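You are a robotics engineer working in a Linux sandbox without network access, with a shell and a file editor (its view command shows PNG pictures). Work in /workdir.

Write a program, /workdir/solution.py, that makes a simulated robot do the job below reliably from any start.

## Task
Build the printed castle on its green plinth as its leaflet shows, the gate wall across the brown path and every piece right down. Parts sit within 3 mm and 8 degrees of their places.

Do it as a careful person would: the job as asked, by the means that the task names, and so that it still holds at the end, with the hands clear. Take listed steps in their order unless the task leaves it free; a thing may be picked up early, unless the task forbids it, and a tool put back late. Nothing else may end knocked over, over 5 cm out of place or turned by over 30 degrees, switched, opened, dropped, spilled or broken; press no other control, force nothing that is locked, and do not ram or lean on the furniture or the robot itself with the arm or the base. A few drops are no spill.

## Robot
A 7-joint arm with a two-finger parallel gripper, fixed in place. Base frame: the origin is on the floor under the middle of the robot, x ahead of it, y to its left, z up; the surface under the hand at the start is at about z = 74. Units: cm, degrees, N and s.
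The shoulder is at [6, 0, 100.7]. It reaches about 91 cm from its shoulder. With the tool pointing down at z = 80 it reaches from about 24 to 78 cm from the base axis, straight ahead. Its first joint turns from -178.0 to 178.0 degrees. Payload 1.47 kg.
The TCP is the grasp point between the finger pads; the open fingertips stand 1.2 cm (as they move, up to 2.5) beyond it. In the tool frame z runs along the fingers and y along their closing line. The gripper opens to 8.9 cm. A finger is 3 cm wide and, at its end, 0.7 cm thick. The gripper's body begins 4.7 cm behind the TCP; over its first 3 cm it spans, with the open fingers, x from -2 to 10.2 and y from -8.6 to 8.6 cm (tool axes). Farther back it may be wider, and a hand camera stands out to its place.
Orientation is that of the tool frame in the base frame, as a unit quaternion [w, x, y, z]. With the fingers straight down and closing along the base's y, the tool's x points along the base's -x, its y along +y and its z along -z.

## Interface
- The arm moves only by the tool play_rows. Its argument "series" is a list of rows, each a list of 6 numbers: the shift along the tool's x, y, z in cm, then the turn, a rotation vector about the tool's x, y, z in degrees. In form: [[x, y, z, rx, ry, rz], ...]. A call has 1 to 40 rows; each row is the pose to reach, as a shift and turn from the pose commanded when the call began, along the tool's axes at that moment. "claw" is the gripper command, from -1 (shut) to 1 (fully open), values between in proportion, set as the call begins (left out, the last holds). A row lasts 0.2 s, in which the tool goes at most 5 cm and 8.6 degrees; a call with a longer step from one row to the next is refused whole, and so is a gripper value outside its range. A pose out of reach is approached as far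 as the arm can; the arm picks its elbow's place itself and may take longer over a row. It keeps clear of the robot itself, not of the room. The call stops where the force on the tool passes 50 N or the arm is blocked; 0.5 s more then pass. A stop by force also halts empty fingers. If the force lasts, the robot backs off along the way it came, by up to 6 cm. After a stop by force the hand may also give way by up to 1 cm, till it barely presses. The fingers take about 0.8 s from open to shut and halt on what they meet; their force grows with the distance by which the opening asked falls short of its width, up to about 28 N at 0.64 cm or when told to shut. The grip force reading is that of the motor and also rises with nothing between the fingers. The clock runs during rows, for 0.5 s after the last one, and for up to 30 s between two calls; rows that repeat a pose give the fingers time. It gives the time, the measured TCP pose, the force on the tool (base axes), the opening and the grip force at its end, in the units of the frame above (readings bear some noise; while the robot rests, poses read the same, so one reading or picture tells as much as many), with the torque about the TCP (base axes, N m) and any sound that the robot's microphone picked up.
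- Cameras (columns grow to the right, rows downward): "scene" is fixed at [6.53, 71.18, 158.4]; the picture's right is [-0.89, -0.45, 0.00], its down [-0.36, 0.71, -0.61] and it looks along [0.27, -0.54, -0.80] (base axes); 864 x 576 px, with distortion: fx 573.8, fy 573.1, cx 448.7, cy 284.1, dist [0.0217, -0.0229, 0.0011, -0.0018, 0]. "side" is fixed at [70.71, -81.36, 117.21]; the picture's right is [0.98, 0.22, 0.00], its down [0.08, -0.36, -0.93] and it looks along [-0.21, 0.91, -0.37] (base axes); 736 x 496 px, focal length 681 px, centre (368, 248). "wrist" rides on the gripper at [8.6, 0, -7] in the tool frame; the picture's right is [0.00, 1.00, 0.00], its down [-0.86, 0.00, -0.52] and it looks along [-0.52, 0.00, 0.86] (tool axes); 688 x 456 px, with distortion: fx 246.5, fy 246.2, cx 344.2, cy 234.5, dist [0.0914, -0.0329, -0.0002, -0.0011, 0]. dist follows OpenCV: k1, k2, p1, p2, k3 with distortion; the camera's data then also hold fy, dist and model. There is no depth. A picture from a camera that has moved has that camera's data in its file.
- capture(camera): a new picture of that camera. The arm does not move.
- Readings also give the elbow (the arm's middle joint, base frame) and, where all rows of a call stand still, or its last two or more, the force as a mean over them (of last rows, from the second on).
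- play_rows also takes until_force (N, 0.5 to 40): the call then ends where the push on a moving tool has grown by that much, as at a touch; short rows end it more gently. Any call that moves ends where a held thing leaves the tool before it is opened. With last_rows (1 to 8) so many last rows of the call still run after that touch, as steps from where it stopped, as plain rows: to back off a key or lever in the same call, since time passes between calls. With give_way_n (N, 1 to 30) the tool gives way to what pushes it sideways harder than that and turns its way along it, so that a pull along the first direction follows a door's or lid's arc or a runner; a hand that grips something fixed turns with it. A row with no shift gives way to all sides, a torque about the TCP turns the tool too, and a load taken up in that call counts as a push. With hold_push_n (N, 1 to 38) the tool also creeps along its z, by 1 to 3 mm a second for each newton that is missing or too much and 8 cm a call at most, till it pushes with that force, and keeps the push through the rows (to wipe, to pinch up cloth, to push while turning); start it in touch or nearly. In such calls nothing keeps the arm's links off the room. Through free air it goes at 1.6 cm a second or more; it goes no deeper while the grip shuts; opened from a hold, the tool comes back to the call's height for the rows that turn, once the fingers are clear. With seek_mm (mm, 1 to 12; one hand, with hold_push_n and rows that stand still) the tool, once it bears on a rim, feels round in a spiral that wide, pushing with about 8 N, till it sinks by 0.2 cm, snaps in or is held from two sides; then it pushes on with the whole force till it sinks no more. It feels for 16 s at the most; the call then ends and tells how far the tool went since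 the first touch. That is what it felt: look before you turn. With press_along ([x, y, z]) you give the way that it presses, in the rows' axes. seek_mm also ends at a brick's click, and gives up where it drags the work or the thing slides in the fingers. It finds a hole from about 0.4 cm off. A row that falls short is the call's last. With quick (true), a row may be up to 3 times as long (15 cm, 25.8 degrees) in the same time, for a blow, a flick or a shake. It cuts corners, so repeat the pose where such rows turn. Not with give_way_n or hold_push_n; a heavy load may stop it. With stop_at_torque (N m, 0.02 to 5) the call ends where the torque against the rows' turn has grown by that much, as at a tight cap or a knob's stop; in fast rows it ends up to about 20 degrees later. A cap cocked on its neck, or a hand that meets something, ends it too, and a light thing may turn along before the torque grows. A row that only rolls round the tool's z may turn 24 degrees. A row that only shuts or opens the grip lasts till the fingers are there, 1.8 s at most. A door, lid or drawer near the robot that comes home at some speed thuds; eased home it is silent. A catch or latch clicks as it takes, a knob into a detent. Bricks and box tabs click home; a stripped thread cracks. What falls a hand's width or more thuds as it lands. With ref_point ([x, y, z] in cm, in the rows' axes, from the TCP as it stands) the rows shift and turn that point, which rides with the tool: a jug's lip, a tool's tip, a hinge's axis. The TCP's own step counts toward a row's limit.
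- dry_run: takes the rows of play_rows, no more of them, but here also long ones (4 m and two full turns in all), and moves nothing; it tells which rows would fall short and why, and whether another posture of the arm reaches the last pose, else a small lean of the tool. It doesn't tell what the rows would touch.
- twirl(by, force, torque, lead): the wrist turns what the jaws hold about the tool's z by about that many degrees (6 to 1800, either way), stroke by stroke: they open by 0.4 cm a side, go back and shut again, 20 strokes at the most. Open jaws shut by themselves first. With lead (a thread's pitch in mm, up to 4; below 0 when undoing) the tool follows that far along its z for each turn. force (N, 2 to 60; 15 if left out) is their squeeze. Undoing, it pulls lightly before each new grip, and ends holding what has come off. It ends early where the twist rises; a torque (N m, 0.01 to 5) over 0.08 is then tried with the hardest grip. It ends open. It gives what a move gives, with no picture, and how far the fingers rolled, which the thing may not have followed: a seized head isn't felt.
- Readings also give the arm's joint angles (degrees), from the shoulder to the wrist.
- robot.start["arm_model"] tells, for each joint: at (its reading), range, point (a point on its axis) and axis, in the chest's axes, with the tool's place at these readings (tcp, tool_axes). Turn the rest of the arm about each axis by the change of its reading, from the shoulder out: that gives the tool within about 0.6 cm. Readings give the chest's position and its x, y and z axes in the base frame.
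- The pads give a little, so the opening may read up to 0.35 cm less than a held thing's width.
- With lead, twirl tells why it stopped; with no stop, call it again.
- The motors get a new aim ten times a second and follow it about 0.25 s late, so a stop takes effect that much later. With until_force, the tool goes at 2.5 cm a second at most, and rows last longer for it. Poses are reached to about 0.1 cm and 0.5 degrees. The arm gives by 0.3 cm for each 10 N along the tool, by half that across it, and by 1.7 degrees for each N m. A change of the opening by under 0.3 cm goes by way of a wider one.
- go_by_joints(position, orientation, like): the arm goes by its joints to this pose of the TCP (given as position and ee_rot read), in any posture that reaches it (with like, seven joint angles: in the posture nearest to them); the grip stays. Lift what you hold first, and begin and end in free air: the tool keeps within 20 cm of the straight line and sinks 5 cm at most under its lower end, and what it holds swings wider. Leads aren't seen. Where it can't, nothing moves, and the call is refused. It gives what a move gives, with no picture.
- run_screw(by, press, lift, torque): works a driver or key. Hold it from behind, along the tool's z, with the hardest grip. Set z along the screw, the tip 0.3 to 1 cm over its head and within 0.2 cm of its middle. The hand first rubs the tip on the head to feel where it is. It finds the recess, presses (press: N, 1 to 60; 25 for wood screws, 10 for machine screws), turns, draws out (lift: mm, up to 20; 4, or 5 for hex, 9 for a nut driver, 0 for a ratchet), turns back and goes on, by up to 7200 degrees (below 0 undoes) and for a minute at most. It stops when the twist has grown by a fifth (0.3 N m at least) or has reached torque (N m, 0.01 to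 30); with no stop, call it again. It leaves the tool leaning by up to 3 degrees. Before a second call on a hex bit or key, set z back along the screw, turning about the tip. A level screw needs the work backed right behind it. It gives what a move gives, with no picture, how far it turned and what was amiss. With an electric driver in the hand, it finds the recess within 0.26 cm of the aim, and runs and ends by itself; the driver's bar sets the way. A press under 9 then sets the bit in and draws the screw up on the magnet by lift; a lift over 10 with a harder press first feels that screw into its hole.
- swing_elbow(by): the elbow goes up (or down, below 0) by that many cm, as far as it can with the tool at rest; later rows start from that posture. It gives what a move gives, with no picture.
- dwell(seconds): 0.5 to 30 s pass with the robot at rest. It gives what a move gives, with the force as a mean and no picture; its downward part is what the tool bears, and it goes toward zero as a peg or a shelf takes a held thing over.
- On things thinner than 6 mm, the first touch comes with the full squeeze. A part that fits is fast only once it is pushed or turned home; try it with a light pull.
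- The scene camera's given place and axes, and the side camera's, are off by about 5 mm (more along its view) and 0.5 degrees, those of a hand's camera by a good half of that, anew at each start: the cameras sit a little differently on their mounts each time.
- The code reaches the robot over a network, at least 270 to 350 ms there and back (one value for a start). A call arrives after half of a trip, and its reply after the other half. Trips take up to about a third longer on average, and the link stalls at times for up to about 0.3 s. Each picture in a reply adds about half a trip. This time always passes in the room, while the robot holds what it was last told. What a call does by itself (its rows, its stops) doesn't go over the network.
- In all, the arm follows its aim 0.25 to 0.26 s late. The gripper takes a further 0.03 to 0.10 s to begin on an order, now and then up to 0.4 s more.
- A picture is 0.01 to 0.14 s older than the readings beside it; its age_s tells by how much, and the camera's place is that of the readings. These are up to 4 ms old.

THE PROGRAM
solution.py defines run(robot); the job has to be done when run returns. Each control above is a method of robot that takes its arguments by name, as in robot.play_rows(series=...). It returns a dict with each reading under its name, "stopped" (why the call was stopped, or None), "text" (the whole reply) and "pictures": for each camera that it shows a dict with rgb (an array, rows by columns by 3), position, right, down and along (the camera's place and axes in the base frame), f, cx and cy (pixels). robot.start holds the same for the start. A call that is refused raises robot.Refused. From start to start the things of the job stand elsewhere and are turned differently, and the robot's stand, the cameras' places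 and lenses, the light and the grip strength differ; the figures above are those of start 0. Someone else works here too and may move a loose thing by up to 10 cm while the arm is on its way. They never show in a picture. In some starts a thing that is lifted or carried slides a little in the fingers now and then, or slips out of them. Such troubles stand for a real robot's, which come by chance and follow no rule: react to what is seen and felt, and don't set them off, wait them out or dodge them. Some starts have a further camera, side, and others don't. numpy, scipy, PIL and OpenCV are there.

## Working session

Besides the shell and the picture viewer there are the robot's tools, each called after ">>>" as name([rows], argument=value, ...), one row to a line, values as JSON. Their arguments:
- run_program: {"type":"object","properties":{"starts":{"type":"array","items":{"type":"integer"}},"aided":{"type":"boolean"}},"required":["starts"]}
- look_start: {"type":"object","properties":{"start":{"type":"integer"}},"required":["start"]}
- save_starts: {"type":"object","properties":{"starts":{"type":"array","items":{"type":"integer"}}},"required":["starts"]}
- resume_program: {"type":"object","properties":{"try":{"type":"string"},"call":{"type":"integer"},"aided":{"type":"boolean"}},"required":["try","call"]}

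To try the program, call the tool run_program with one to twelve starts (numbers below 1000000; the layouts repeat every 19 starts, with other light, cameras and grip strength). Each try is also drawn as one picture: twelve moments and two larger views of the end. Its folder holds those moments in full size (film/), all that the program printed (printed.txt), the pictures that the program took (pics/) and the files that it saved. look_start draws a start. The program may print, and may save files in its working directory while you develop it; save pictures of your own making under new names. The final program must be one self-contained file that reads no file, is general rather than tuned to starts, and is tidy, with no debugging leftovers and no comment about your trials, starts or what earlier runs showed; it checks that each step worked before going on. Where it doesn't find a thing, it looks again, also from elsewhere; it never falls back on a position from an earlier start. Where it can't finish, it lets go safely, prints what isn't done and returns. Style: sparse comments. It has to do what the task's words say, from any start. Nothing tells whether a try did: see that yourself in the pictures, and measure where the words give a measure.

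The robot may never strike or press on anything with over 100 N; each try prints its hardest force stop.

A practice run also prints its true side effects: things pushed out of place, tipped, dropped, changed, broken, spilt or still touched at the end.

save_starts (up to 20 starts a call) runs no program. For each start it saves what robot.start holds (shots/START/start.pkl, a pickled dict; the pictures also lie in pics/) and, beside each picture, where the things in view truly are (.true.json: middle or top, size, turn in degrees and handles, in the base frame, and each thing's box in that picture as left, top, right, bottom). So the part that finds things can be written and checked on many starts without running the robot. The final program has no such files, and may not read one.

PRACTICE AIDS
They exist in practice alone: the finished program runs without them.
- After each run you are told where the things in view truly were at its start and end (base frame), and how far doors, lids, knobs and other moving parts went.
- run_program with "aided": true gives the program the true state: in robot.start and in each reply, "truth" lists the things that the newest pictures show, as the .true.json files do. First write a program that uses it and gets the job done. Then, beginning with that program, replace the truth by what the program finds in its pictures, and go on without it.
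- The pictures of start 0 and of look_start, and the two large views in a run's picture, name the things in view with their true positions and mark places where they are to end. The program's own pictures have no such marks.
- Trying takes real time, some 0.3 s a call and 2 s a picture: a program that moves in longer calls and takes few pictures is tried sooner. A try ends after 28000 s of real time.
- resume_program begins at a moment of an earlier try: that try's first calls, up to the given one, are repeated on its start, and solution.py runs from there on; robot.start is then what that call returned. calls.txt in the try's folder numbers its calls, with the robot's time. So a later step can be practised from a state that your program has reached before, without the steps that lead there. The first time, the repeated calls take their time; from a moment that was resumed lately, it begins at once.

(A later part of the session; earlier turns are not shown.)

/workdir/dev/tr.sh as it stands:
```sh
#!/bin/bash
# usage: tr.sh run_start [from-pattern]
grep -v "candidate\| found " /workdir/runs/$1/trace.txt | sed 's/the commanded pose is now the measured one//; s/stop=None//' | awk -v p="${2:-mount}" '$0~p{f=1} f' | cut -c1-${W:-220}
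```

View /workdir/start0/pics/000_scene.png

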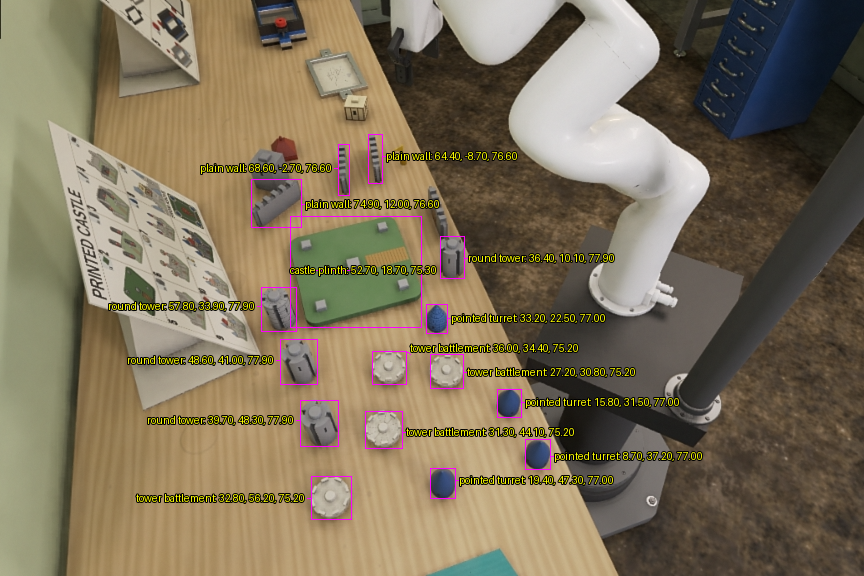

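```bash
cd /workdir; W=190 dev/tr.sh 011_start5 "dump 0313" | head -120
```

```text
 454 dump 0313
 454 STEP gate wall 6.25 <39.28 -6.78 74.00 yaw 86.2 tilt 0.0> [180.00 0.00] 2.60
 455 play 4 [55.96, -6.48, 88.79] [0.05, -0.05, -0.15] {} t=315.2 F=[1.0, -0.9, 0.8] op=2.66 g=0 q=[5, 28, -14, 92, 4, 81, -10]  
 457 play 16 [39.28, -6.78, 88.4] [-0.07, 0.03, 0.16] {'claw': -0.41375422773393467} t=319.3 F=[-0.2, -0.2, 0.2] op=2.66 g=0 q=[1, -19, -12, 150, -6, 48, 87]  ['mean force: [-0.1, -0.45, 0.0
 459 play 3 [39.28, -6.78, 84.2] [-0.01, 0.05, 0.01] {} t=320.7 F=[0.6, -0.6, -0.8] op=2.66 g=0 q=[1, -13, -13, 153, -4, 40, 86]  
 461 look <39.30 -6.81 84.21 yaw -93.8 tilt 179.8>
 461 confirm wall 0.89 [-0.04, 0.0, 0.0] -0.22
 463 play 3 [39.24, -6.78, 78.5] [0.07, -0.03, 0.0] {'until_force': 5} t=324.7 F=[1.3, 0.2, 1.1] op=2.66 g=0 q=[2, -2, -14, 155, -1, 27, 83]  
 464 look <39.33 -6.88 78.47 yaw -93.8 tilt 179.8>
 464 confirm wall 0.77 [-0.01, 0.03, 0.0] 0.00
 464 miss [0.12, -0.1, 0.02]
 465 play 3 [39.33, -6.88, 78.47] [-0.02, 0.07, 0.04] {'claw': -1.0} t=327.0 F=[-0.4, -0.5, -0.1] op=1.41 g=22 q=[2, -2, -14, 155, -1, 27, 83]  ['mean force: [0.03, -0.22, -0.01]']
 467 look <39.33 -6.88 78.47 yaw -93.8 tilt 179.8>
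 467 gripped 0.87 [-0.03, -0.01, -0.02] [0.26, -0.04, -0.22]
 467 held wall 0.87 [0.02, -0.0, -0.02] [0.03, -0.02, 0.01] 
 470 play 30 [46.89, -0.37, 90.41] [-7.73, -6.35, -0.8] {} t=330.1 F=[-0.3, -0.2, 1.0] op=0.00 g=16 q=[3, -21, -14, 150, -6, 50, 88] stop=stopped in row 8: the held thing left the tool;  ['s
 470 TROUBLE slip wall <39.19 -6.57 85.15 yaw 85.9 tilt 0.4>
 471 look <39.16 -6.80 89.47 yaw -93.8 tilt 179.8>
 472 play 3 [37.5, -9.55, 88.67] [-0.01, 0.07, 0.08] {} t=332.1 F=[-0.7, 0.3, -0.3] op=0.00 g=16 q=[-4, -22, -13, 152, -6, 49, 103]  
 473 play 3 [36.9, -10.41, 88.4] [-0.07, 0.01, 0.04] {'claw': 1.0} t=333.5 F=[0.8, -0.1, -0.1] op=8.87 g=0 q=[-6, -22, -13, 153, -7, 49, 108]  ['mean force: [0.08, -0.41, 0.1]']
 474 look <36.86 -10.44 88.37 yaw -121.6 tilt 179.7>
 475 play 3 [38.1, -10.02, 88.41] [0.0, 0.04, -0.04] {} t=335.4 F=[-0.1, -0.7, 0.8] op=8.87 g=0 q=[-2, -20, -15, 151, -7, 49, 90]  
 477 play 15 [43.4, -7.58, 88.4] [-0.01, -0.03, 0.06] {'claw': 1.0} t=339.2 F=[-0.1, 0.0, -0.6] op=8.87 g=0 q=[13, -11, -24, 142, -6, 48, 4]  ['mean force: [-0.13, -0.17, 0.08]']
 479 look <43.46 -7.65 88.44 yaw -11.4 tilt 179.8>
 480 play 3 [42.59, -6.57, 88.43] [-0.02, 0.12, -0.01] {} t=341.1 F=[0.0, -0.2, 0.4] op=8.87 g=0 q=[19, -14, -29, 144, -8, 48, -13]  
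 482 play 15 [38.52, -2.44, 88.4] [0.01, 0.03, 0.01] {'claw': 1.0} t=345.0 F=[0.2, 1.3, -0.3] op=8.87 g=0 q=[30, -26, -35, 152, -19, 51, -88]  ['mean force: [-0.06, -0.17, -0.14]']
 483 swing t=346.3 F=[-0.3, 0.4, -0.7] op=8.87 g=0 q=[23, -24, -27, 153, -14, 50, -91]  ['out of reach, approached as far as the arm can: row 1']
 484 look <38.57 -2.44 88.37 yaw 98.5 tilt 179.7>
 485 dump 0346
 485 STEP gate wall 8.01 <39.40 -5.90 74.00 yaw 80.7 tilt 0.0> [180.00 -20.00] 2.60
 486 play 3 [38.67, -2.84, 88.47] [-0.05, 0.04, 0.1] {} t=348.8 F=[-0.2, -0.6, -0.2] op=8.87 g=0 q=[18, -22, -22, 152, -14, 51, -70]  
 488 play 22 [39.27, -5.91, 88.74] [-0.07, -0.09, -0.06] {'claw': -0.41375422773393467} t=354.1 F=[-0.3, -0.2, 0.0] op=2.63 g=0 q=[-2, -13, -16, 144, 14, 58, 52]  
 489 play 5 [39.33, -6.33, 88.76] [0.08, 0.01, 0.01] {} t=356.0 F=[0.0, 0.4, -1.2] op=2.63 g=0 q=[-5, -16, -16, 148, 19, 53, 67]  ['mean force: [0.14, -0.13, -0.09]']
 490 play 3 [39.33, -6.33, 84.56] [0.01, 0.05, -0.02] {} t=357.4 F=[-0.4, -0.1, -0.4] op=2.63 g=0 q=[-4, -10, -17, 150, 23, 46, 62]  
 492 look <39.36 -6.33 84.49 yaw -99.1 tilt 160.1>
 492 confirm wall 0.91 [-0.0, 0.0, 0.0] -0.11
 494 play 3 [39.32, -6.33, 78.86] [-0.09, -0.04, 0.08] {'until_force': 5} t=361.3 F=[0.5, 0.7, 0.1] op=2.63 g=0 q=[-2, 0, -17, 152, 33, 37, 52]  
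 496 look <39.26 -6.40 78.93 yaw -99.1 tilt 160.1>
 496 confirm wall 0.80 [0.02, 0.11, 0.0] 0.04
 496 miss [0.16, 0.05, -0.13]
 497 play 3 [39.26, -6.4, 78.93] [-0.04, 0.03, 0.03] {'claw': -1.0} t=363.5 F=[0.7, -0.2, 0.1] op=1.40 g=22 q=[-2, -1, -17, 152, 34, 37, 52]  ['mean force: [-0.1, -0.19, 0.1]']
 498 look <39.26 -6.40 78.91 yaw -99.7 tilt 160.1>
 498 gripped 0.85 [0.04, -0.01, -0.05] [0.07, -0.19, -0.1]
 498 held wall 0.87 [0.05, -0.01, -0.05] [0.16, -0.03, 0.0] 
 505 play 31 [46.61, -0.21, 94.55] [-0.01, 0.08, 0.06] {} t=371.2 F=[0.1, 0.5, -1.3] op=1.40 g=22 q=[12, -1, -4, 121, -15, 74, -41]  
 508 play 7 [48.11, 1.56, 94.55] [-0.04, -0.05, 0.04] {} t=373.5 F=[0.2, -0.1, -1.4] op=1.40 g=22 q=[14, -5, -2, 127, -22, 64, -68]  ['mean force: [-0.15, 0.0, -0.96]']
 510 look <48.15 1.52 94.56 yaw 90.4 tilt 160.2>
 510 held wall 0.83 [0.05, 0.01, -0.03] [-0.15, 0.33, 0.01] 
 510 castle <55.64 0.99 74.00 yaw -90.1 tilt 0.0> 0.67 1815
 510 error [0.01, 0.0, 14.08] [-0.09, 0.4, 0.35]
 513 play 5 [48.14, 1.56, 87.88] [-0.08, 0.06, 0.02] {} t=376.0 F=[-0.4, 0.9, -0.3] op=1.40 g=22 q=[14, 1, -2, 132, -25, 54, -63]  
 515 look <48.18 1.55 87.87 yaw 90.2 tilt 159.7>
 515 held wall 0.83 [0.01, -0.0, -0.0] [0.01, 0.01, 0.06] 
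 516 castle <55.65 0.98 74.00 yaw -90.0 tilt 0.0> 0.64 3950
 516 error [-0.02, 0.02, 7.39] [-0.08, -0.01, 0.11]
 523 play 3 [48.15, 1.53, 80.26] [-0.07, 0.04, 0.31] {'until_force': 4} t=381.0 F=[-1.0, 0.2, -0.6] op=1.40 g=22 q=[13, 10, -3, 135, -29, 43, -57] stop=stopped in row 3: the force on the too
 523 push 4 [-0.07, 0.04, 0.09] [-1.0, 0.2, -0.6]
 525 look <48.17 1.56 80.51 yaw 90.2 tilt 159.8>
 525 held wall 0.28 [0.3, -0.0, -1.23] [-0.26, 15.59, 0.71] SLID
 526 castle <55.64 0.99 74.00 yaw -89.9 tilt 0.0> 0.54 3802
 526 error [-0.76, 0.03, 1.06] [0.39, 15.64, -0.57]
 526 seated gate wall [-0.76, 0.03, 1.06] [0.39, 15.64, -0.57] 4
 532 play 4 [48.17, 1.84, 86.75] [-0.13, 0.06, 0.08] {} t=383.5 F=[0.2, -0.3, -1.1] op=1.40 g=22 q=[19, 7, -1, 128, -38, 63, -48]  
 534 look <48.13 1.84 86.75 yaw 90.8 tilt 144.3>
 534 held wall 0.74 [-0.33, 0.01, 1.25] [0.16, -15.53, -0.68] SLID
 534 castle <55.62 1.01 74.00 yaw -89.9 tilt 0.0> 0.54 3822
 534 error [1.02, 0.01, 6.59] [-0.13, -15.43, 0.46]
 537 play 3 [48.12, 1.58, 87.89] [-0.13, 0.02, -0.03] {} t=385.8 F=[-0.3, 0.3, -0.7] op=1.40 g=22 q=[14, 1, -3, 132, -25, 54, -63]  
 539 look <48.10 1.58 87.83 yaw 90.6 tilt 159.3>
 539 held wall 0.83 [0.02, -0.0, -0.01] [0.04, 0.08, -0.02] 
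 539 castle <55.58 1.05 74.00 yaw -90.0 tilt 0.0> 0.54 3942
 539 error [0.06, 0.02, 7.35] [-0.12, -0.35, 0.37]
 547 play 3 [48.08, 1.61, 80.26] [-0.04, 0.05, 0.29] {'until_force': 4} t=390.8 F=[-0.4, 0.1, 0.2] op=1.40 g=22 q=[14, 10, -4, 135, -29, 43, -58] stop=stopped in row 3: the force on the tool
 547 push 4 [-0.04, 0.05, 0.07] [-0.4, 0.1, 0.2]
 549 look <48.11 1.64 80.50 yaw 90.3 tilt 159.8>
 549 held wall 0.23 [2.3, -0.01, -0.74] [0.4, 17.66, 0.15] SLID
 549 castle <55.58 1.06 74.00 yaw -89.8 tilt 0.0> 0.49 3825
 549 error [-2.48, -0.01, -0.1] [-0.63, 17.84, -0.38]
 549 seated gate wall [-2.48, -0.01, -0.1] [-0.63, 17.84, -0.38] 4
 552 play 3 [48.11, 1.64, 80.5] [-0.07, 0.02, 0.05] {'claw': -0.41375422773393467} t=393.3 F=[-0.2, -0.1, 0.9] op=2.62 g=0 q=[14, 10, -4, 135, -29, 43, -58]  ['mean force: [0.06, 0.23, 0.0]'
 552 dump 0393
 552 STEP keep 3.11 <55.10 -22.33 74.00 yaw 11.7 tilt 0.0> [0.00 0.00] 7.40
 553 play 4 [48.04, 1.66, 88.79] [0.06, 0.05, -0.11] {} t=394.9 F=[-0.8, 0.5, 0.0] op=2.62 g=0 q=[14, 0, -3, 132, -24, 55, -64]  
 556 play 14 [55.1, -22.33, 87.94] [-0.1, -0.09, 0.21] {'claw': 0.668545659526494} t=398.7 F=[0.0, 0.0, 0.4] op=7.41 g=0 q=[-8, 19, -18, 108, 7, 54, -41]  ['mean force: [0.23, -0.23, -0.14]'
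 558 play 2 [55.1, -22.33, 86.13] [0.05, 0.07, -0.14] {} t=400.0 F=[-0.7, -0.7, -0.4] op=7.41 g=0 q=[-8, 21, -18, 109, 8, 51, -42]  
 559 look <55.24 -22.28 85.94 yaw 11.9 tilt 179.9>
 559 confirm keep 0.87 [-0.04, -0.04, -0.0] -0.07
 561 play 3 [55.05, -22.37, 79.73] [-0.13, 0.03, 0.1] {'until_force': 5} t=404.1 F=[0.2, 0.4, -0.9] op=7.41 g=0 q=[-9, 27, -16, 112, 11, 43, -43]  
 563 look <55.00 -22.43 79.82 yaw 11.5 tilt 179.9>
 563 confirm keep 0.75 [-0.09, -0.03, 0.0] -0.04
 563 miss [0.03, 0.04, -0.09]
 565 play 3 [55.0, -22.43, 79.82] [-0.07, 0.08, 0.04] {'claw': -1.0} t=406.4 F=[-0.5, 1.0, -0.6] op=5.22 g=22 q=[-9, 27, -16, 112, 11, 43, -43]  ['mean force: [0.16, 0.04, 0.21]']
 567 look <55.01 -22.42 79.83 yaw 11.5 tilt 179.9>
 567 gripped 0.86 [0.04, 0.0, -0.02] [0.08, -0.34, -0.0]
 567 held keep 0.87 [0.03, 0.0, -0.02] [0.0, 0.11, -0.02] 
 572 play 23 [55.59, 1.07, 91.73] [-0.04, 0.12, 0.07] {} t=412.5 F=[-0.2, -0.4, -2.0] op=5.22 g=22 q=[10, 8, -9, 116, 1, 57, 0]  ['mean force: [-0.18, 0.13, -2.01]']
 574 look <55.60 1.13 91.75 yaw 0.5 tilt 179.7>
 574 held keep 0.90 [0.02, -0.0, -0.02] [-0.04, -0.15, 0.16] 
 574 castle <55.56 1.04 74.00 yaw -89.9 tilt 0.0> 0.58 1809
 574 error [0.06, 0.08, 10.37] [-0.17, 0.04, 0.26]
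 577 play 6 [55.53, 1.04, 82.78] [-0.05, 0.04, 0.08] {} t=415.3 F=[0.1, 1.2, -1.2] op=5.22 g=22 q=[9, 16, -8, 121, 4, 43, -1]  
 579 look <55.56 1.05 82.87 yaw 0.0 tilt 179.6>
 579 held keep 0.84 [-0.0, -0.0, 0.0] [-0.01, 0.02, 0.07] 
 579 castle <55.55 1.03 74.00 yaw -90.0 tilt 0.0> 0.46 4449
 579 error [0.02, 0.04, 1.48] [0.21, 0.04, -0.16]
 582 play 2 [55.53, 1.03, 81.16] [-0.03, 0.06, 1.0] {'until_force': 4} t=417.8 F=[0.1, -0.4, -2.0] op=5.22 g=22 q=[9, 17, -8, 122, 4, 42, -2] stop=stopped in row 1: the force on the tool cha
 582 push 4 [-0.03, 0.06, 0.78] [0.1, -0.4, -2.0]
 584 play 2 [55.53, 1.03, 81.04] [-0.04, 0.05, 0.41] {'until_force': 8} t=419.4 F=[0.7, -0.1, -2.2] op=5.22 g=22 q=[9, 18, -8, 122, 4, 41, -2] stop=stopped in row 2: the force on the tool ch
 584 push 8 [-0.04, 0.05, 0.07] [0.7, -0.1, -2.2]
 586 look <55.56 1.05 81.43 yaw 0.1 tilt 179.8>
 586 held keep 0.86 [-0.0, -0.01, -0.0] [0.06, 0.01, 0.01] 
 586 castle <55.54 1.04 74.00 yaw -90.1 tilt 0.0> 0.47 4531
 586 error [0.04, 0.02, 0.05] [0.04, -0.05, -0.02]
 586 seated keep [0.04, 0.02, 0.05] [0.04, -0.05, -0.02] 8
 589 play 3 [55.56, 1.05, 81.43] [-0.03, 0.04, -0.01] {'claw': 0.4475760992108231} t=422.0 F=[1.3, 0.3, 0.4] op=6.44 g=0 q=[9, 18, -8, 122, 4, 41, -2]  ['mean force: [-0.04, 0.07, -0.15]']
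 589 dump 0422
 592 STEP battlement 4.85 <38.40 15.99 74.00 yaw 12.1 tilt 0.0> [0.00 0.00] 7.60
 595 play 4 [55.53, 1.09, 88.41] [-0.03, 0.03, 0.06] {} t=426.4 F=[-0.2, -1.1, -0.6] op=6.44 g=0 q=[10, 10, -8, 118, 2, 51, 0]  
 598 play 9 [38.4, 15.99, 88.07] [0.09, -0.08, 0.11] {'claw': 0.7136414881623452} t=429.0 F=[0.0, 0.5, -0.6] op=7.64 g=0 q=[22, -14, 4, 146, 2, 47, 13]  ['mean force: [-0.45, 0.41, -0.42]']
 599 play 4 [38.4, 15.99, 80.99] [-0.1, 0.07, -0.11] {} t=430.6 F=[-0.2, 0.3, 0.2] op=7.64 g=0 q=[22, -3, 5, 151, 0, 33, 14]  
```

View /workdir/runs/011_start5/film.png

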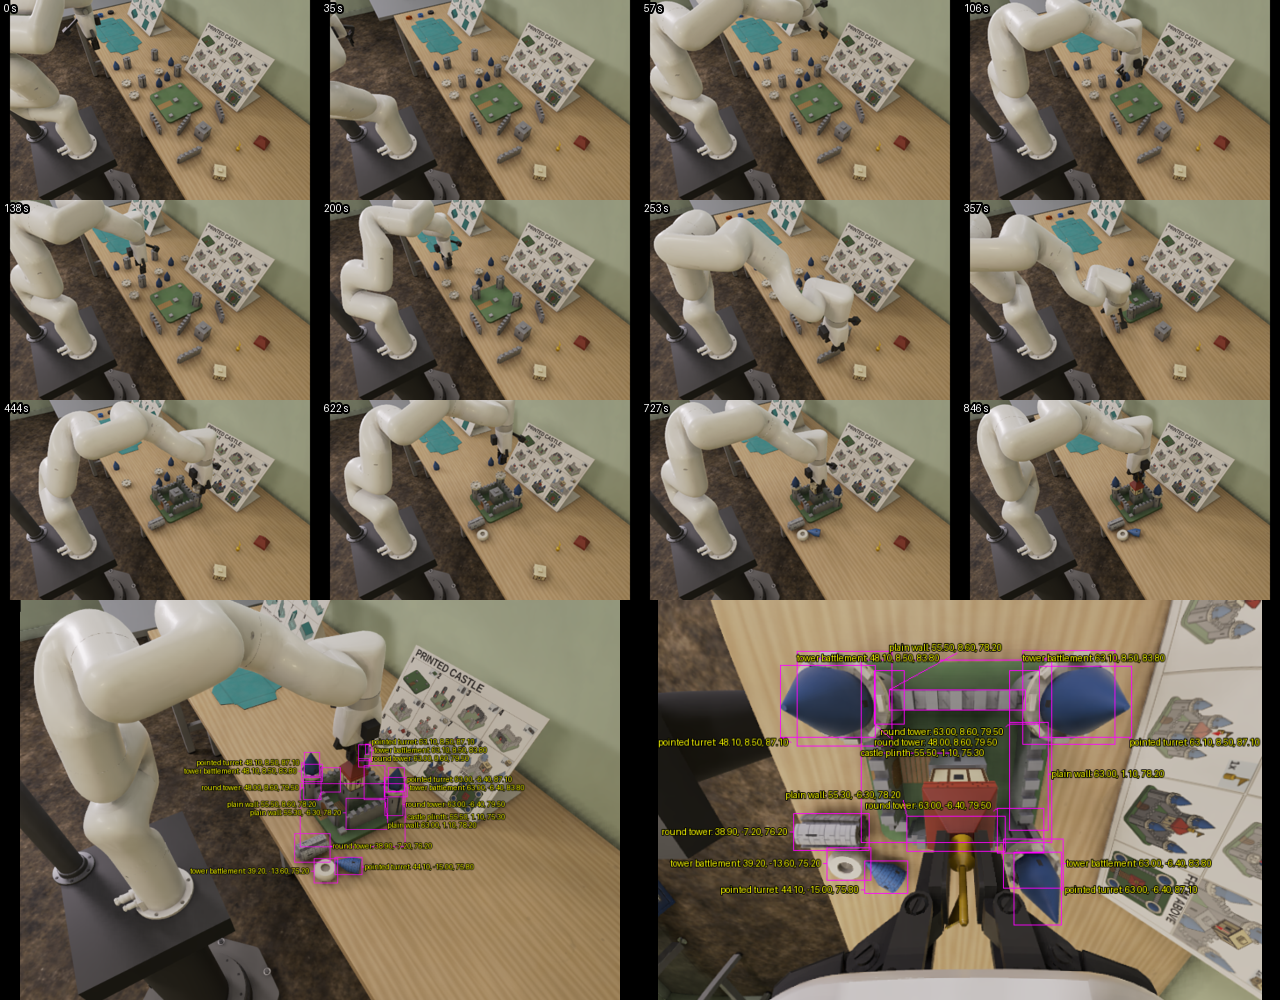

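```bash
cd /workdir; ls runs/011_start5/pics | grep wrist.png | sed -n '60,85p' | tr '\n' ' '; grep -n "capture" runs/011_start5/calls.txt | sed -n '60,85p' | cut -c1-100
```

```text
194_wrist.png 196_wrist.png 198_wrist.png 201_wrist.png 203_wrist.png 205_wrist.png 211_wrist.png 213_wrist.png 215_wrist.png 217_wrist.png 220_wrist.png 224_wrist.png 228_wrist.png 234_wrist.png 236_wrist.png 238_wrist.png 241_wrist.png 243_wrist.png 246_wrist.png 248_wrist.png 250_wrist.png 252_wrist.png 258_wrist.png 260_wrist.png 262_wrist.png 264_wrist.png 164:164 293.1 s capture
166:166 295.5 s capture
168:168 303.6 s capture
170:170 306.1 s capture
172:172 311.2 s capture
177:177 321.1 s capture
179:179 325.0 s capture
181:181 327.3 s capture
183:183 330.4 s capture
186:186 333.8 s capture
189:189 339.5 s capture
193:193 346.6 s capture
198:198 357.7 s capture
200:200 361.6 s capture
202:202 363.9 s capture
205:205 373.8 s capture
207:207 376.3 s capture
209:209 381.3 s capture
211:211 383.9 s capture
213:213 386.1 s capture
215:215 391.1 s capture
220:220 400.3 s capture
222:222 404.4 s capture
224:224 406.8 s capture
226:226 412.9 s capture
228:228 415.7 s capture
```

```bash
cd /workdir; python3 - <<'E'
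import cv2, numpy as np
ims=[cv2.imread(f'runs/011_start5/pics/{n}_wrist.png') for n in (241,243,246,248,250,252)]
cv2.imwrite('v/m1.png', np.vstack([np.hstack(ims[i:i+2]) for i in (0,2,4)]))
E
ls runs/011_start5/pics | grep wrist.png | sed -n '72,80p'
```

```text
228_wrist.png
234_wrist.png
236_wrist.png
238_wrist.png
241_wrist.png
243_wrist.png
246_wrist.png
248_wrist.png
250_wrist.png
```

View /workdir/v/m1.png

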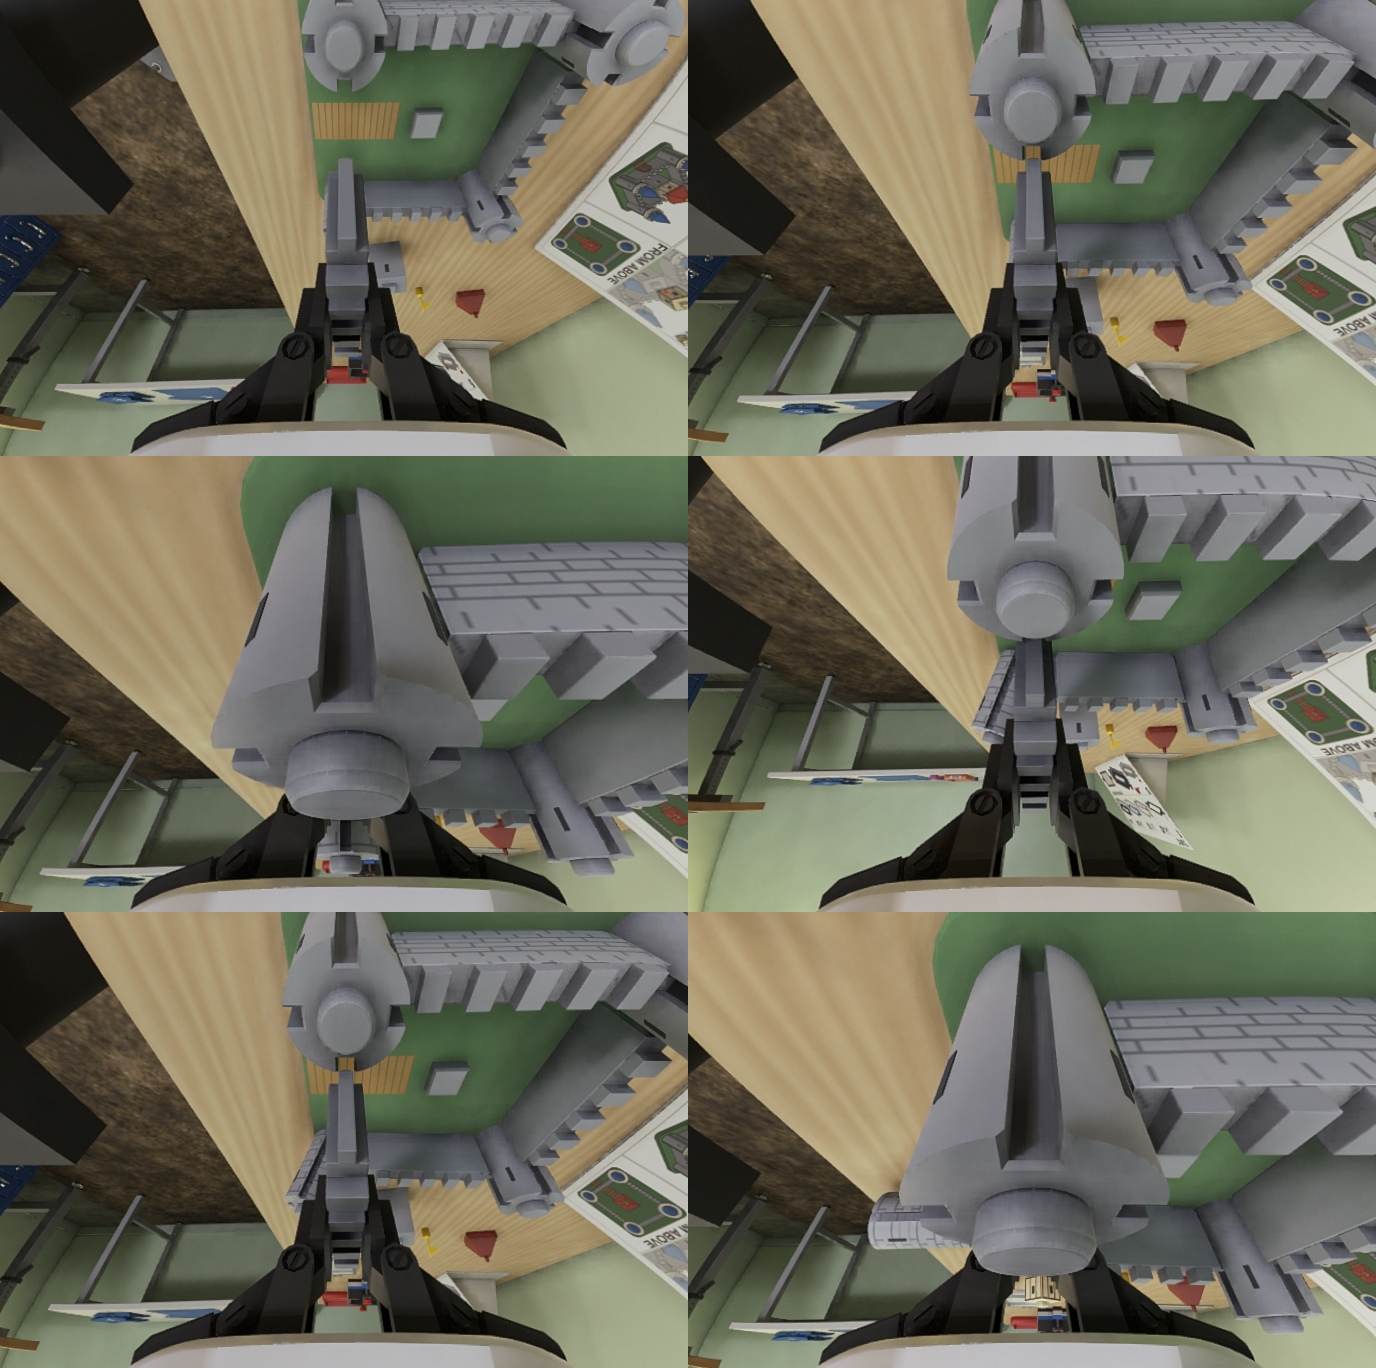

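```bash
cd /workdir; for k in tower wall keep battlement turret storey roof flag; do echo "$k: $(for s in 3 4 7 12 10 0; do grep -B4 "seated.* $k" runs/011_start$s/trace.txt | grep "push" | awk '{gsub(/[][,]/,""); printf "%s ", $6}'; echo -n '| '; done)"; done; for k in storey roof flag; do grep -h "seated $k" runs/011_start*/trace.txt; done; grep -h -B1 "TROUBLE slip" runs/0{09,10,11}_start*/trace.txt | cut -c1-200; grep -h -A1 "left the tool" runs/0{08,09,10}_start*/trace.txt | cut -c1-220
```

```text
tower: | | | | | | 
wall: | | | | | | 
keep: | | | | | | 
battlement: | | | | | | 
turret: | | | | | | 
storey: | | | | | | 
roof: | | | | | | 
flag: | | | | | | 
 925 seated storey [0.02, -0.0, 0.79] [0.07, 0.4, 0.1] 12
 942 seated storey [-0.03, -0.03, 0.74] [-0.11, 0.3, 0.11] 12
 966 seated storey [0.02, -0.01, 0.16] [-0.06, 0.61, 0.18] 12
1023 seated storey [-0.17, -0.03, 0.18] [0.14, 2.57, -0.56] 12
1019 seated storey [-0.03, 0.14, 0.03] [0.46, 0.01, 0.36] 12
1041 seated storey [0.04, -0.02, 0.11] [-0.11, 0.29, -0.33] 12
 963 seated storey [-0.03, -0.07, 0.16] [0.67, 0.08, 0.29] 12
 998 seated storey [-0.04, 0.04, 0.03] [0.2, 0.24, 0.13] 4
1012 seated roof [-0.01, -0.04, 0.17] [0.23, 0.11, -0.01] 12
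1105 seated roof [-0.06, -0.03, 0.16] [0.17, 0.07, 0.09] 12
1070 seated roof [-0.03, -0.1, 0.21] [0.21, -0.21, -0.11] 12
1094 seated roof [0.02, -0.1, 0.15] [-0.42, -0.05, -0.04] 12
1039 seated roof [0.05, -0.05, 0.14] [0.61, -0.31, 0.11] 12
1044 seated roof [-0.06, -0.07, 0.22] [-0.48, 0.09, -0.17] 12
1069 seated flag [0.06, 0.14, 0.25] [0.26, -0.43, 0.19] 12
1110 seated flag [0.01, 0.16, 0.29] [-0.22, -0.32, -0.11] 12
1139 seated flag [0.0, 0.11, 0.29] [0.13, -0.31, 0.57] 12
1179 seated flag [-0.12, 0.18, 0.18] [-0.47, 10.61, 0.95] 12
1126 seated flag [-0.12, 0.15, 0.22] [0.32, -0.67, -1.2] 12
1145 seated flag [0.11, 0.15, 0.18] [0.38, 0.05, -0.17] 12
1087 seated flag [-0.02, 0.27, 0.28] [0.37, -0.93, -0.06] 12
1116 seated flag [-0.02, 0.25, 0.4] [0.53, -0.85, -0.08] 12
1138 seated flag [-0.01, 0.26, 0.43] [0.39, -0.18, 0.44] 12
1089 seated flag [0.08, 0.05, 0.09] [0.02, -0.65, -0.47] 12
 509 play 16 [47.32, 11.16, 92.1] [13.48, -17.5, -2.16] {} t=352.2 F=[1.4, 3.9, 1.1] op=0.01 g=20 q=[-1, 19, -6, 104, 3, 56, -2] stop=stopped in row 9: the held thing left the tool; the commanded pose
 509 TROUBLE slip wall <60.82 -6.31 85.43 yaw -6.8 tilt 0.4>
--
 615 play 25 [52.64, 29.29, 89.93] [-1.27, 0.25, 0.01] {} t=421.6 F=[0.3, -0.9, -0.1] op=0.00 g=22 q=[20, 18, 14, 106, -5, 56, -9] stop=stopped in row 24: the held thing left the tool; the commanded p
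 615 TROUBLE slip battlement <51.41 29.55 87.43 yaw 0.9 tilt 0.2>
--
 470 play 30 [46.89, -0.37, 90.41] [-7.73, -6.35, -0.8] {} t=330.1 F=[-0.3, -0.2, 1.0] op=0.00 g=16 q=[3, -21, -14, 150, -6, 50, 88] stop=stopped in row 8: the held thing left the tool; the commanded 
 470 TROUBLE slip wall <39.19 -6.57 85.15 yaw 85.9 tilt 0.4>
 147 play 14 [52.57, 29.32, 91.5] [-2.83, 9.0, 0.13] {} t=149.4 F=[0.6, -0.7, 0.7] op=0.00 g=23 q=[39, 24, 3, 94, -2, 62, -22] stop=stopped in row 8: the held thing left the tool; the commanded pose is now the measured o
 147 TROUBLE the arm stopped on its way (stopped in row 8: the held thing left the tool; the commanded pose is now the measured one)
--
 127 play 15 [62.94, -6.42, 90.09] [0.1, 0.14, 0.17] {} t=128.4 F=[-0.2, 0.1, 0.0] op=0.00 g=21 q=[16, 25, -26, 97, 12, 61, -29] stop=stopped in row 15: the held thing left the tool; the commanded pose is now the measure
 127 TROUBLE the arm stopped on its way (stopped in row 15: the held thing left the tool; the commanded pose is now the measured one)
--
 509 play 16 [47.32, 11.16, 92.1] [13.48, -17.5, -2.16] {} t=352.2 F=[1.4, 3.9, 1.1] op=0.01 g=20 q=[-1, 19, -6, 104, 3, 56, -2] stop=stopped in row 9: the held thing left the tool; the commanded pose is now the measured
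 509 TROUBLE slip wall <60.82 -6.31 85.43 yaw -6.8 tilt 0.4>
```

```bash
cd /workdir; W=200 dev/tr.sh 011_start8 "stage keep" | head -24; ls runs/011_start8/pics | grep wrist.png | tail -12 | tr '\n' ' '
```

```text
 489 stage keep [0.00 50.00] <54.30 1.40 74.00 yaw 80.0 tilt 0.0>
 490 play 4 [36.44, 28.64, 88.4] [0.08, 0.25, 0.01] {} t=342.4 F=[-0.2, -0.3, -0.1] op=2.63 g=0 q=[21, -3, 22, 135, 2, 48, 81]  
 494 play 24 [80.8, 38.15, 86.76] [-0.16, -0.27, -0.01] {'claw': 1.0} t=348.0 F=[0.0, -0.7, 0.2] op=8.82 g=0 q=[4, 72, 41, 51, 0, 29, -56]  ['mean force: [0.65, 0.38, 0.13]']
 496 play 2 [80.8, 38.15, 86.48] [0.03, -0.01, -0.01] {} t=349.2 F=[0.7, -0.9, -0.5] op=8.82 g=0 q=[5, 73, 41, 49, 0, 30, -56]  
 497 swing t=351.0 F=[-0.7, -0.1, 0.5] op=8.82 g=0 q=[4, 73, 41, 49, 0, 30, -56]  ['out of reach, approached as far as the arm can: row 1']
 499 look <80.88 38.17 86.44 yaw 62.6 tilt 130.2>
 499 confirm keep 0.80 [-0.13, -0.11, -0.0] 0.21
 501 play 3 [80.67, 38.04, 80.08] [-0.05, 0.18, 0.13] {'until_force': 5} t=355.0 F=[-0.1, 0.3, -0.2] op=8.87 g=0 q=[5, 80, 42, 47, 1, 26, -60]  
 502 look <80.69 38.24 80.19 yaw 62.2 tilt 129.8>
 502 confirm keep 0.79 [-0.0, -0.0, -0.0] -0.10
 502 miss [0.2, -0.08, 0.07]
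 504 play 3 [80.69, 38.24, 80.19] [-0.08, -0.04, 0.04] {'claw': -1.0} t=357.1 F=[-0.9, 1.1, 0.0] op=7.08 g=26 q=[5, 80, 42, 47, 1, 26, -60]  ['mean force: [-0.1, -0.29, 0.14]']
 505 play 3 [80.61, 38.2, 80.23] [0.01, 0.0, 0.0] {'claw': 1.0} t=358.7 F=[0.3, -0.1, 0.4] op=8.89 g=0 q=[5, 80, 42, 47, 1, 26, -60]  ['mean force: [-0.17, 0.05, -0.17]']
 505 TROUBLE the fingers didn't get hold of the keep
 505 dump 0358
 505 stage keep [0.00 50.00] <54.30 1.40 74.00 yaw 80.0 tilt 0.0>
 507 play 4 [80.62, 38.2, 86.77] [-0.04, -0.06, -0.0] {} t=360.6 F=[0.2, -0.2, 0.7] op=8.89 g=0 q=[4, 72, 42, 52, 1, 28, -56]  
 508 play 3 [80.67, 38.04, 86.76] [0.03, -0.01, -0.07] {'claw': 1.0} t=361.9 F=[-0.4, -0.4, -0.4] op=8.89 g=0 q=[4, 72, 41, 51, 1, 29, -56]  ['mean force: [-0.08, -0.17, 0.17]']
 509 play 2 [80.67, 38.04, 86.48] [0.05, -0.01, -0.0] {} t=363.1 F=[-0.1, -0.4, -0.5] op=8.89 g=0 q=[4, 72, 41, 51, 1, 29, -56]  
 510 swing t=364.7 F=[-0.7, 0.1, 0.0] op=8.89 g=0 q=[14, 67, 17, 48, 35, 33, -70]  ['out of reach, approached as far as the arm can: row 1']
 511 look <80.81 38.04 86.51 yaw 62.2 tilt 130.1>
 511 confirm keep 0.81 [-0.05, 0.07, -0.0] 0.14
 514 play 3 [80.62, 38.11, 80.08] [-0.23, -0.04, -0.03] {'until_force': 5} t=368.8 F=[-0.4, -0.2, -0.9] op=8.89 g=0 q=[14, 74, 20, 47, 35, 29, -76]  
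 516 look <80.49 38.09 80.06 yaw 62.9 tilt 130.0>
227_wrist.png 229_wrist.png 236_wrist.png 238_wrist.png 245_wrist.png 248_wrist.png 254_wrist.png 256_wrist.png 263_wrist.png 265_wrist.png 271_wrist.png 273_wrist.png 
```

```bash
cd /workdir; python3 - <<'E'
import cv2, numpy as np
ims=[cv2.imread(f'runs/011_start8/pics/{n}_wrist.png') for n in (236,238)]
f=sorted(__import__('glob').glob('runs/011_start8/film/*'))
print(f)
big=cv2.imread(f[-1]); big=cv2.resize(big,(1376,int(big.shape[0]*1376/big.shape[1])))
cv2.imwrite('v/m1.png', np.vstack([np.hstack(ims), big]))
E
W=200 dev/tr.sh 011_start10 "STEP storey" | grep -v " look \| castle " | head -42
```

```text
['runs/011_start8/film/00_0s.png', 'runs/011_start8/film/01_22s.png', 'runs/011_start8/film/02_40s.png', 'runs/011_start8/film/03_64s.png', 'runs/011_start8/film/04_100s.png', 'runs/011_start8/film/05_120s.png', 'runs/011_start8/film/06_155s.png', 'runs/011_start8/film/07_183s.png', 'runs/011_start8/film/08_231s.png', 'runs/011_start8/film/09_292s.png', 'runs/011_start8/film/10_348s.png', 'runs/011_start8/film/11_410s.png']
 879 STEP storey 7.31 <68.40 -12.80 74.00 yaw 19.7 tilt 0.0> [0.00 0.00] 6.80
 880 play 4 [49.21, 18.84, 95.13] [-0.04, -0.02, -0.06] {} t=670.0 F=[0.9, 0.8, 0.5] op=4.84 g=0 q=[28, 1, -4, 118, 0, 60, 9]  
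 882 play 14 [68.4, -12.8, 86.5] [0.06, 0.02, 0.13] {'claw': 0.5332581736189403} t=673.6 F=[-0.7, 0.2, 0.5] op=6.83 g=0 q=[-3, 39, -12, 79, 8, 63, -36]  ['mean force: [0.23, -0.19, -0.01]']
 883 play 3 [68.4, -12.8, 83.32] [-0.03, -0.0, -0.02] {} t=675.1 F=[-0.1, -0.3, 0.2] op=6.83 g=0 q=[-3, 41, -11, 82, 9, 58, -37]  
 884 confirm storey 0.70 [-0.1, -0.01, 0.0] -0.39
 887 play 3 [68.3, -12.81, 77.12] [-0.07, 0.13, -0.03] {'until_force': 5} t=679.1 F=[0.6, -0.1, 0.6] op=6.83 g=0 q=[-2, 46, -12, 84, 11, 51, -37]  
 888 confirm storey 0.66 [-0.15, -0.07, 0.0] 0.26
 888 miss [0.23, -0.1, 0.03]
 890 play 3 [68.33, -12.71, 77.08] [-0.09, 0.02, 0.03] {'claw': -1.0} t=681.4 F=[0.1, 0.3, -0.5] op=4.57 g=28 q=[-2, 46, -12, 84, 11, 51, -37]  ['mean force: [0.06, 0.01, 0.15]']
 891 gripped 0.81 [0.02, 0.01, -0.02] [-0.03, 0.18, -0.25]
 891 held storey 0.84 [0.03, -0.0, -0.03] [0.01, -0.06, -0.01] 
 899 play 38 [49.38, 29.47, 95.68] [-0.2, -0.14, 0.16] {} t=690.5 F=[1.4, -0.3, -0.7] op=4.57 g=27 q=[30, 10, 4, 106, -1, 63, -10]  ['mean force: [-0.25, 0.08, -0.91]']
 900 held storey 0.81 [-0.03, 0.0, 0.02] [-0.04, -0.09, -0.08] 
 901 error [-0.19, -0.01, 10.57] [-0.12, -0.09, -0.03]
 903 play 6 [49.39, 29.47, 86.48] [-0.14, 0.07, 0.04] {} t=693.3 F=[-0.4, -0.4, -0.8] op=4.57 g=28 q=[30, 17, 4, 114, -2, 50, -10]  
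 905 held storey 0.79 [0.0, -0.0, -0.0] [0.01, 0.01, 0.02] 
 905 error [-0.02, 0.09, 1.21] [-0.12, -0.11, -0.07]
 907 play 2 [49.42, 29.46, 86.48] [-0.04, 0.08, -0.03] {} t=695.7 F=[-0.2, -0.2, -0.2] op=4.57 g=28 q=[30, 17, 4, 113, -2, 50, -10]  
 909 held storey 0.81 [-0.0, 0.0, -0.0] [-0.02, -0.01, -0.04] 
 909 error [0.05, 0.04, 1.14] [0.11, 0.36, 0.46]
 913 play 2 [49.41, 29.47, 85.06] [0.01, 0.05, 1.04] {'until_force': 4} t=698.1 F=[0.4, -0.1, 1.1] op=4.57 g=28 q=[30, 18, 4, 113, -2, 50, -10] stop=stopped in row 1: the force on the tool changed by 
 913 push 4 [0.01, 0.05, 0.82] [0.4, -0.1, 1.1]
 918 play 2 [49.41, 29.47, 84.94] [-0.05, 0.03, 1.14] {'until_force': 8} t=699.5 F=[-1.0, -1.5, -1.0] op=4.57 g=28 q=[30, 18, 4, 113, -2, 50, -10] stop=stopped in row 1: the force on the tool changed 
 918 push 8 [-0.05, 0.03, 0.8] [-1.0, -1.5, -1.0]
 922 play 2 [49.41, 29.47, 84.82] [-0.03, 0.03, 1.26] {'until_force': 12} t=701.0 F=[-0.5, -0.3, 0.8] op=4.57 g=28 q=[30, 17, 4, 113, -2, 50, -10] stop=stopped in row 2: the force on the tool changed 
 922 push 12 [-0.03, 0.03, 0.8] [-0.5, -0.3, 0.8]
 924 held storey 0.81 [0.0, -0.0, -0.01] [-0.01, -0.09, 0.09] 
 925 error [0.02, -0.0, 0.79] [0.07, 0.4, 0.1]
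 925 seated storey [0.02, -0.0, 0.79] [0.07, 0.4, 0.1] 12
 929 play 2 [49.42, 29.46, 86.47] [-0.06, 0.03, -0.02] {} t=703.2 F=[-0.4, 0.4, -1.9] op=4.57 g=28 q=[30, 17, 4, 113, -2, 50, -10]  
 930 held storey 0.81 [-0.0, -0.0, 0.0] [0.02, -0.01, 0.01] 
 931 error [0.01, 0.0, 1.16] [0.1, 0.37, 0.08]
 933 play 2 [49.41, 29.47, 85.05] [-0.08, -0.02, 1.01] {'until_force': 4} t=705.6 F=[-1.4, -0.4, -0.2] op=4.57 g=28 q=[30, 17, 4, 114, -2, 49, -10] stop=stopped in row 1: the force on the tool changed
 933 push 4 [-0.08, -0.02, 0.79] [-1.4, -0.4, -0.2]
 936 play 2 [49.41, 29.47, 84.93] [-0.09, -0.02, 1.12] {'until_force': 8} t=706.9 F=[-0.9, -1.4, 0.3] op=4.57 g=28 q=[30, 17, 4, 114, -2, 49, -10] stop=stopped in row 1: the force on the tool changed 
 936 push 8 [-0.09, -0.02, 0.78] [-0.9, -1.4, 0.3]
 940 play 2 [49.41, 29.47, 84.81] [-0.07, -0.02, 1.22] {'until_force': 12} t=708.3 F=[-0.5, -1.6, -0.8] op=4.57 g=27 q=[30, 17, 5, 113, -2, 49, -10] stop=stopped in row 1: the force on the tool change
 940 push 12 [-0.07, -0.02, 0.76] [-0.5, -1.6, -0.8]
 942 held storey 0.80 [0.0, -0.0, -0.0] [0.01, -0.03, -0.02] 
 942 error [-0.03, -0.03, 0.74] [-0.11, 0.3, 0.11]
 942 seated storey [-0.03, -0.03, 0.74] [-0.11, 0.3, 0.11] 12
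 946 play 2 [49.41, 29.46, 86.47] [-0.1, 0.09, -0.04] {} t=710.6 F=[-0.4, -1.0, -1.0] op=4.57 g=28 q=[30, 17, 5, 114, -1, 49, -10]  
```

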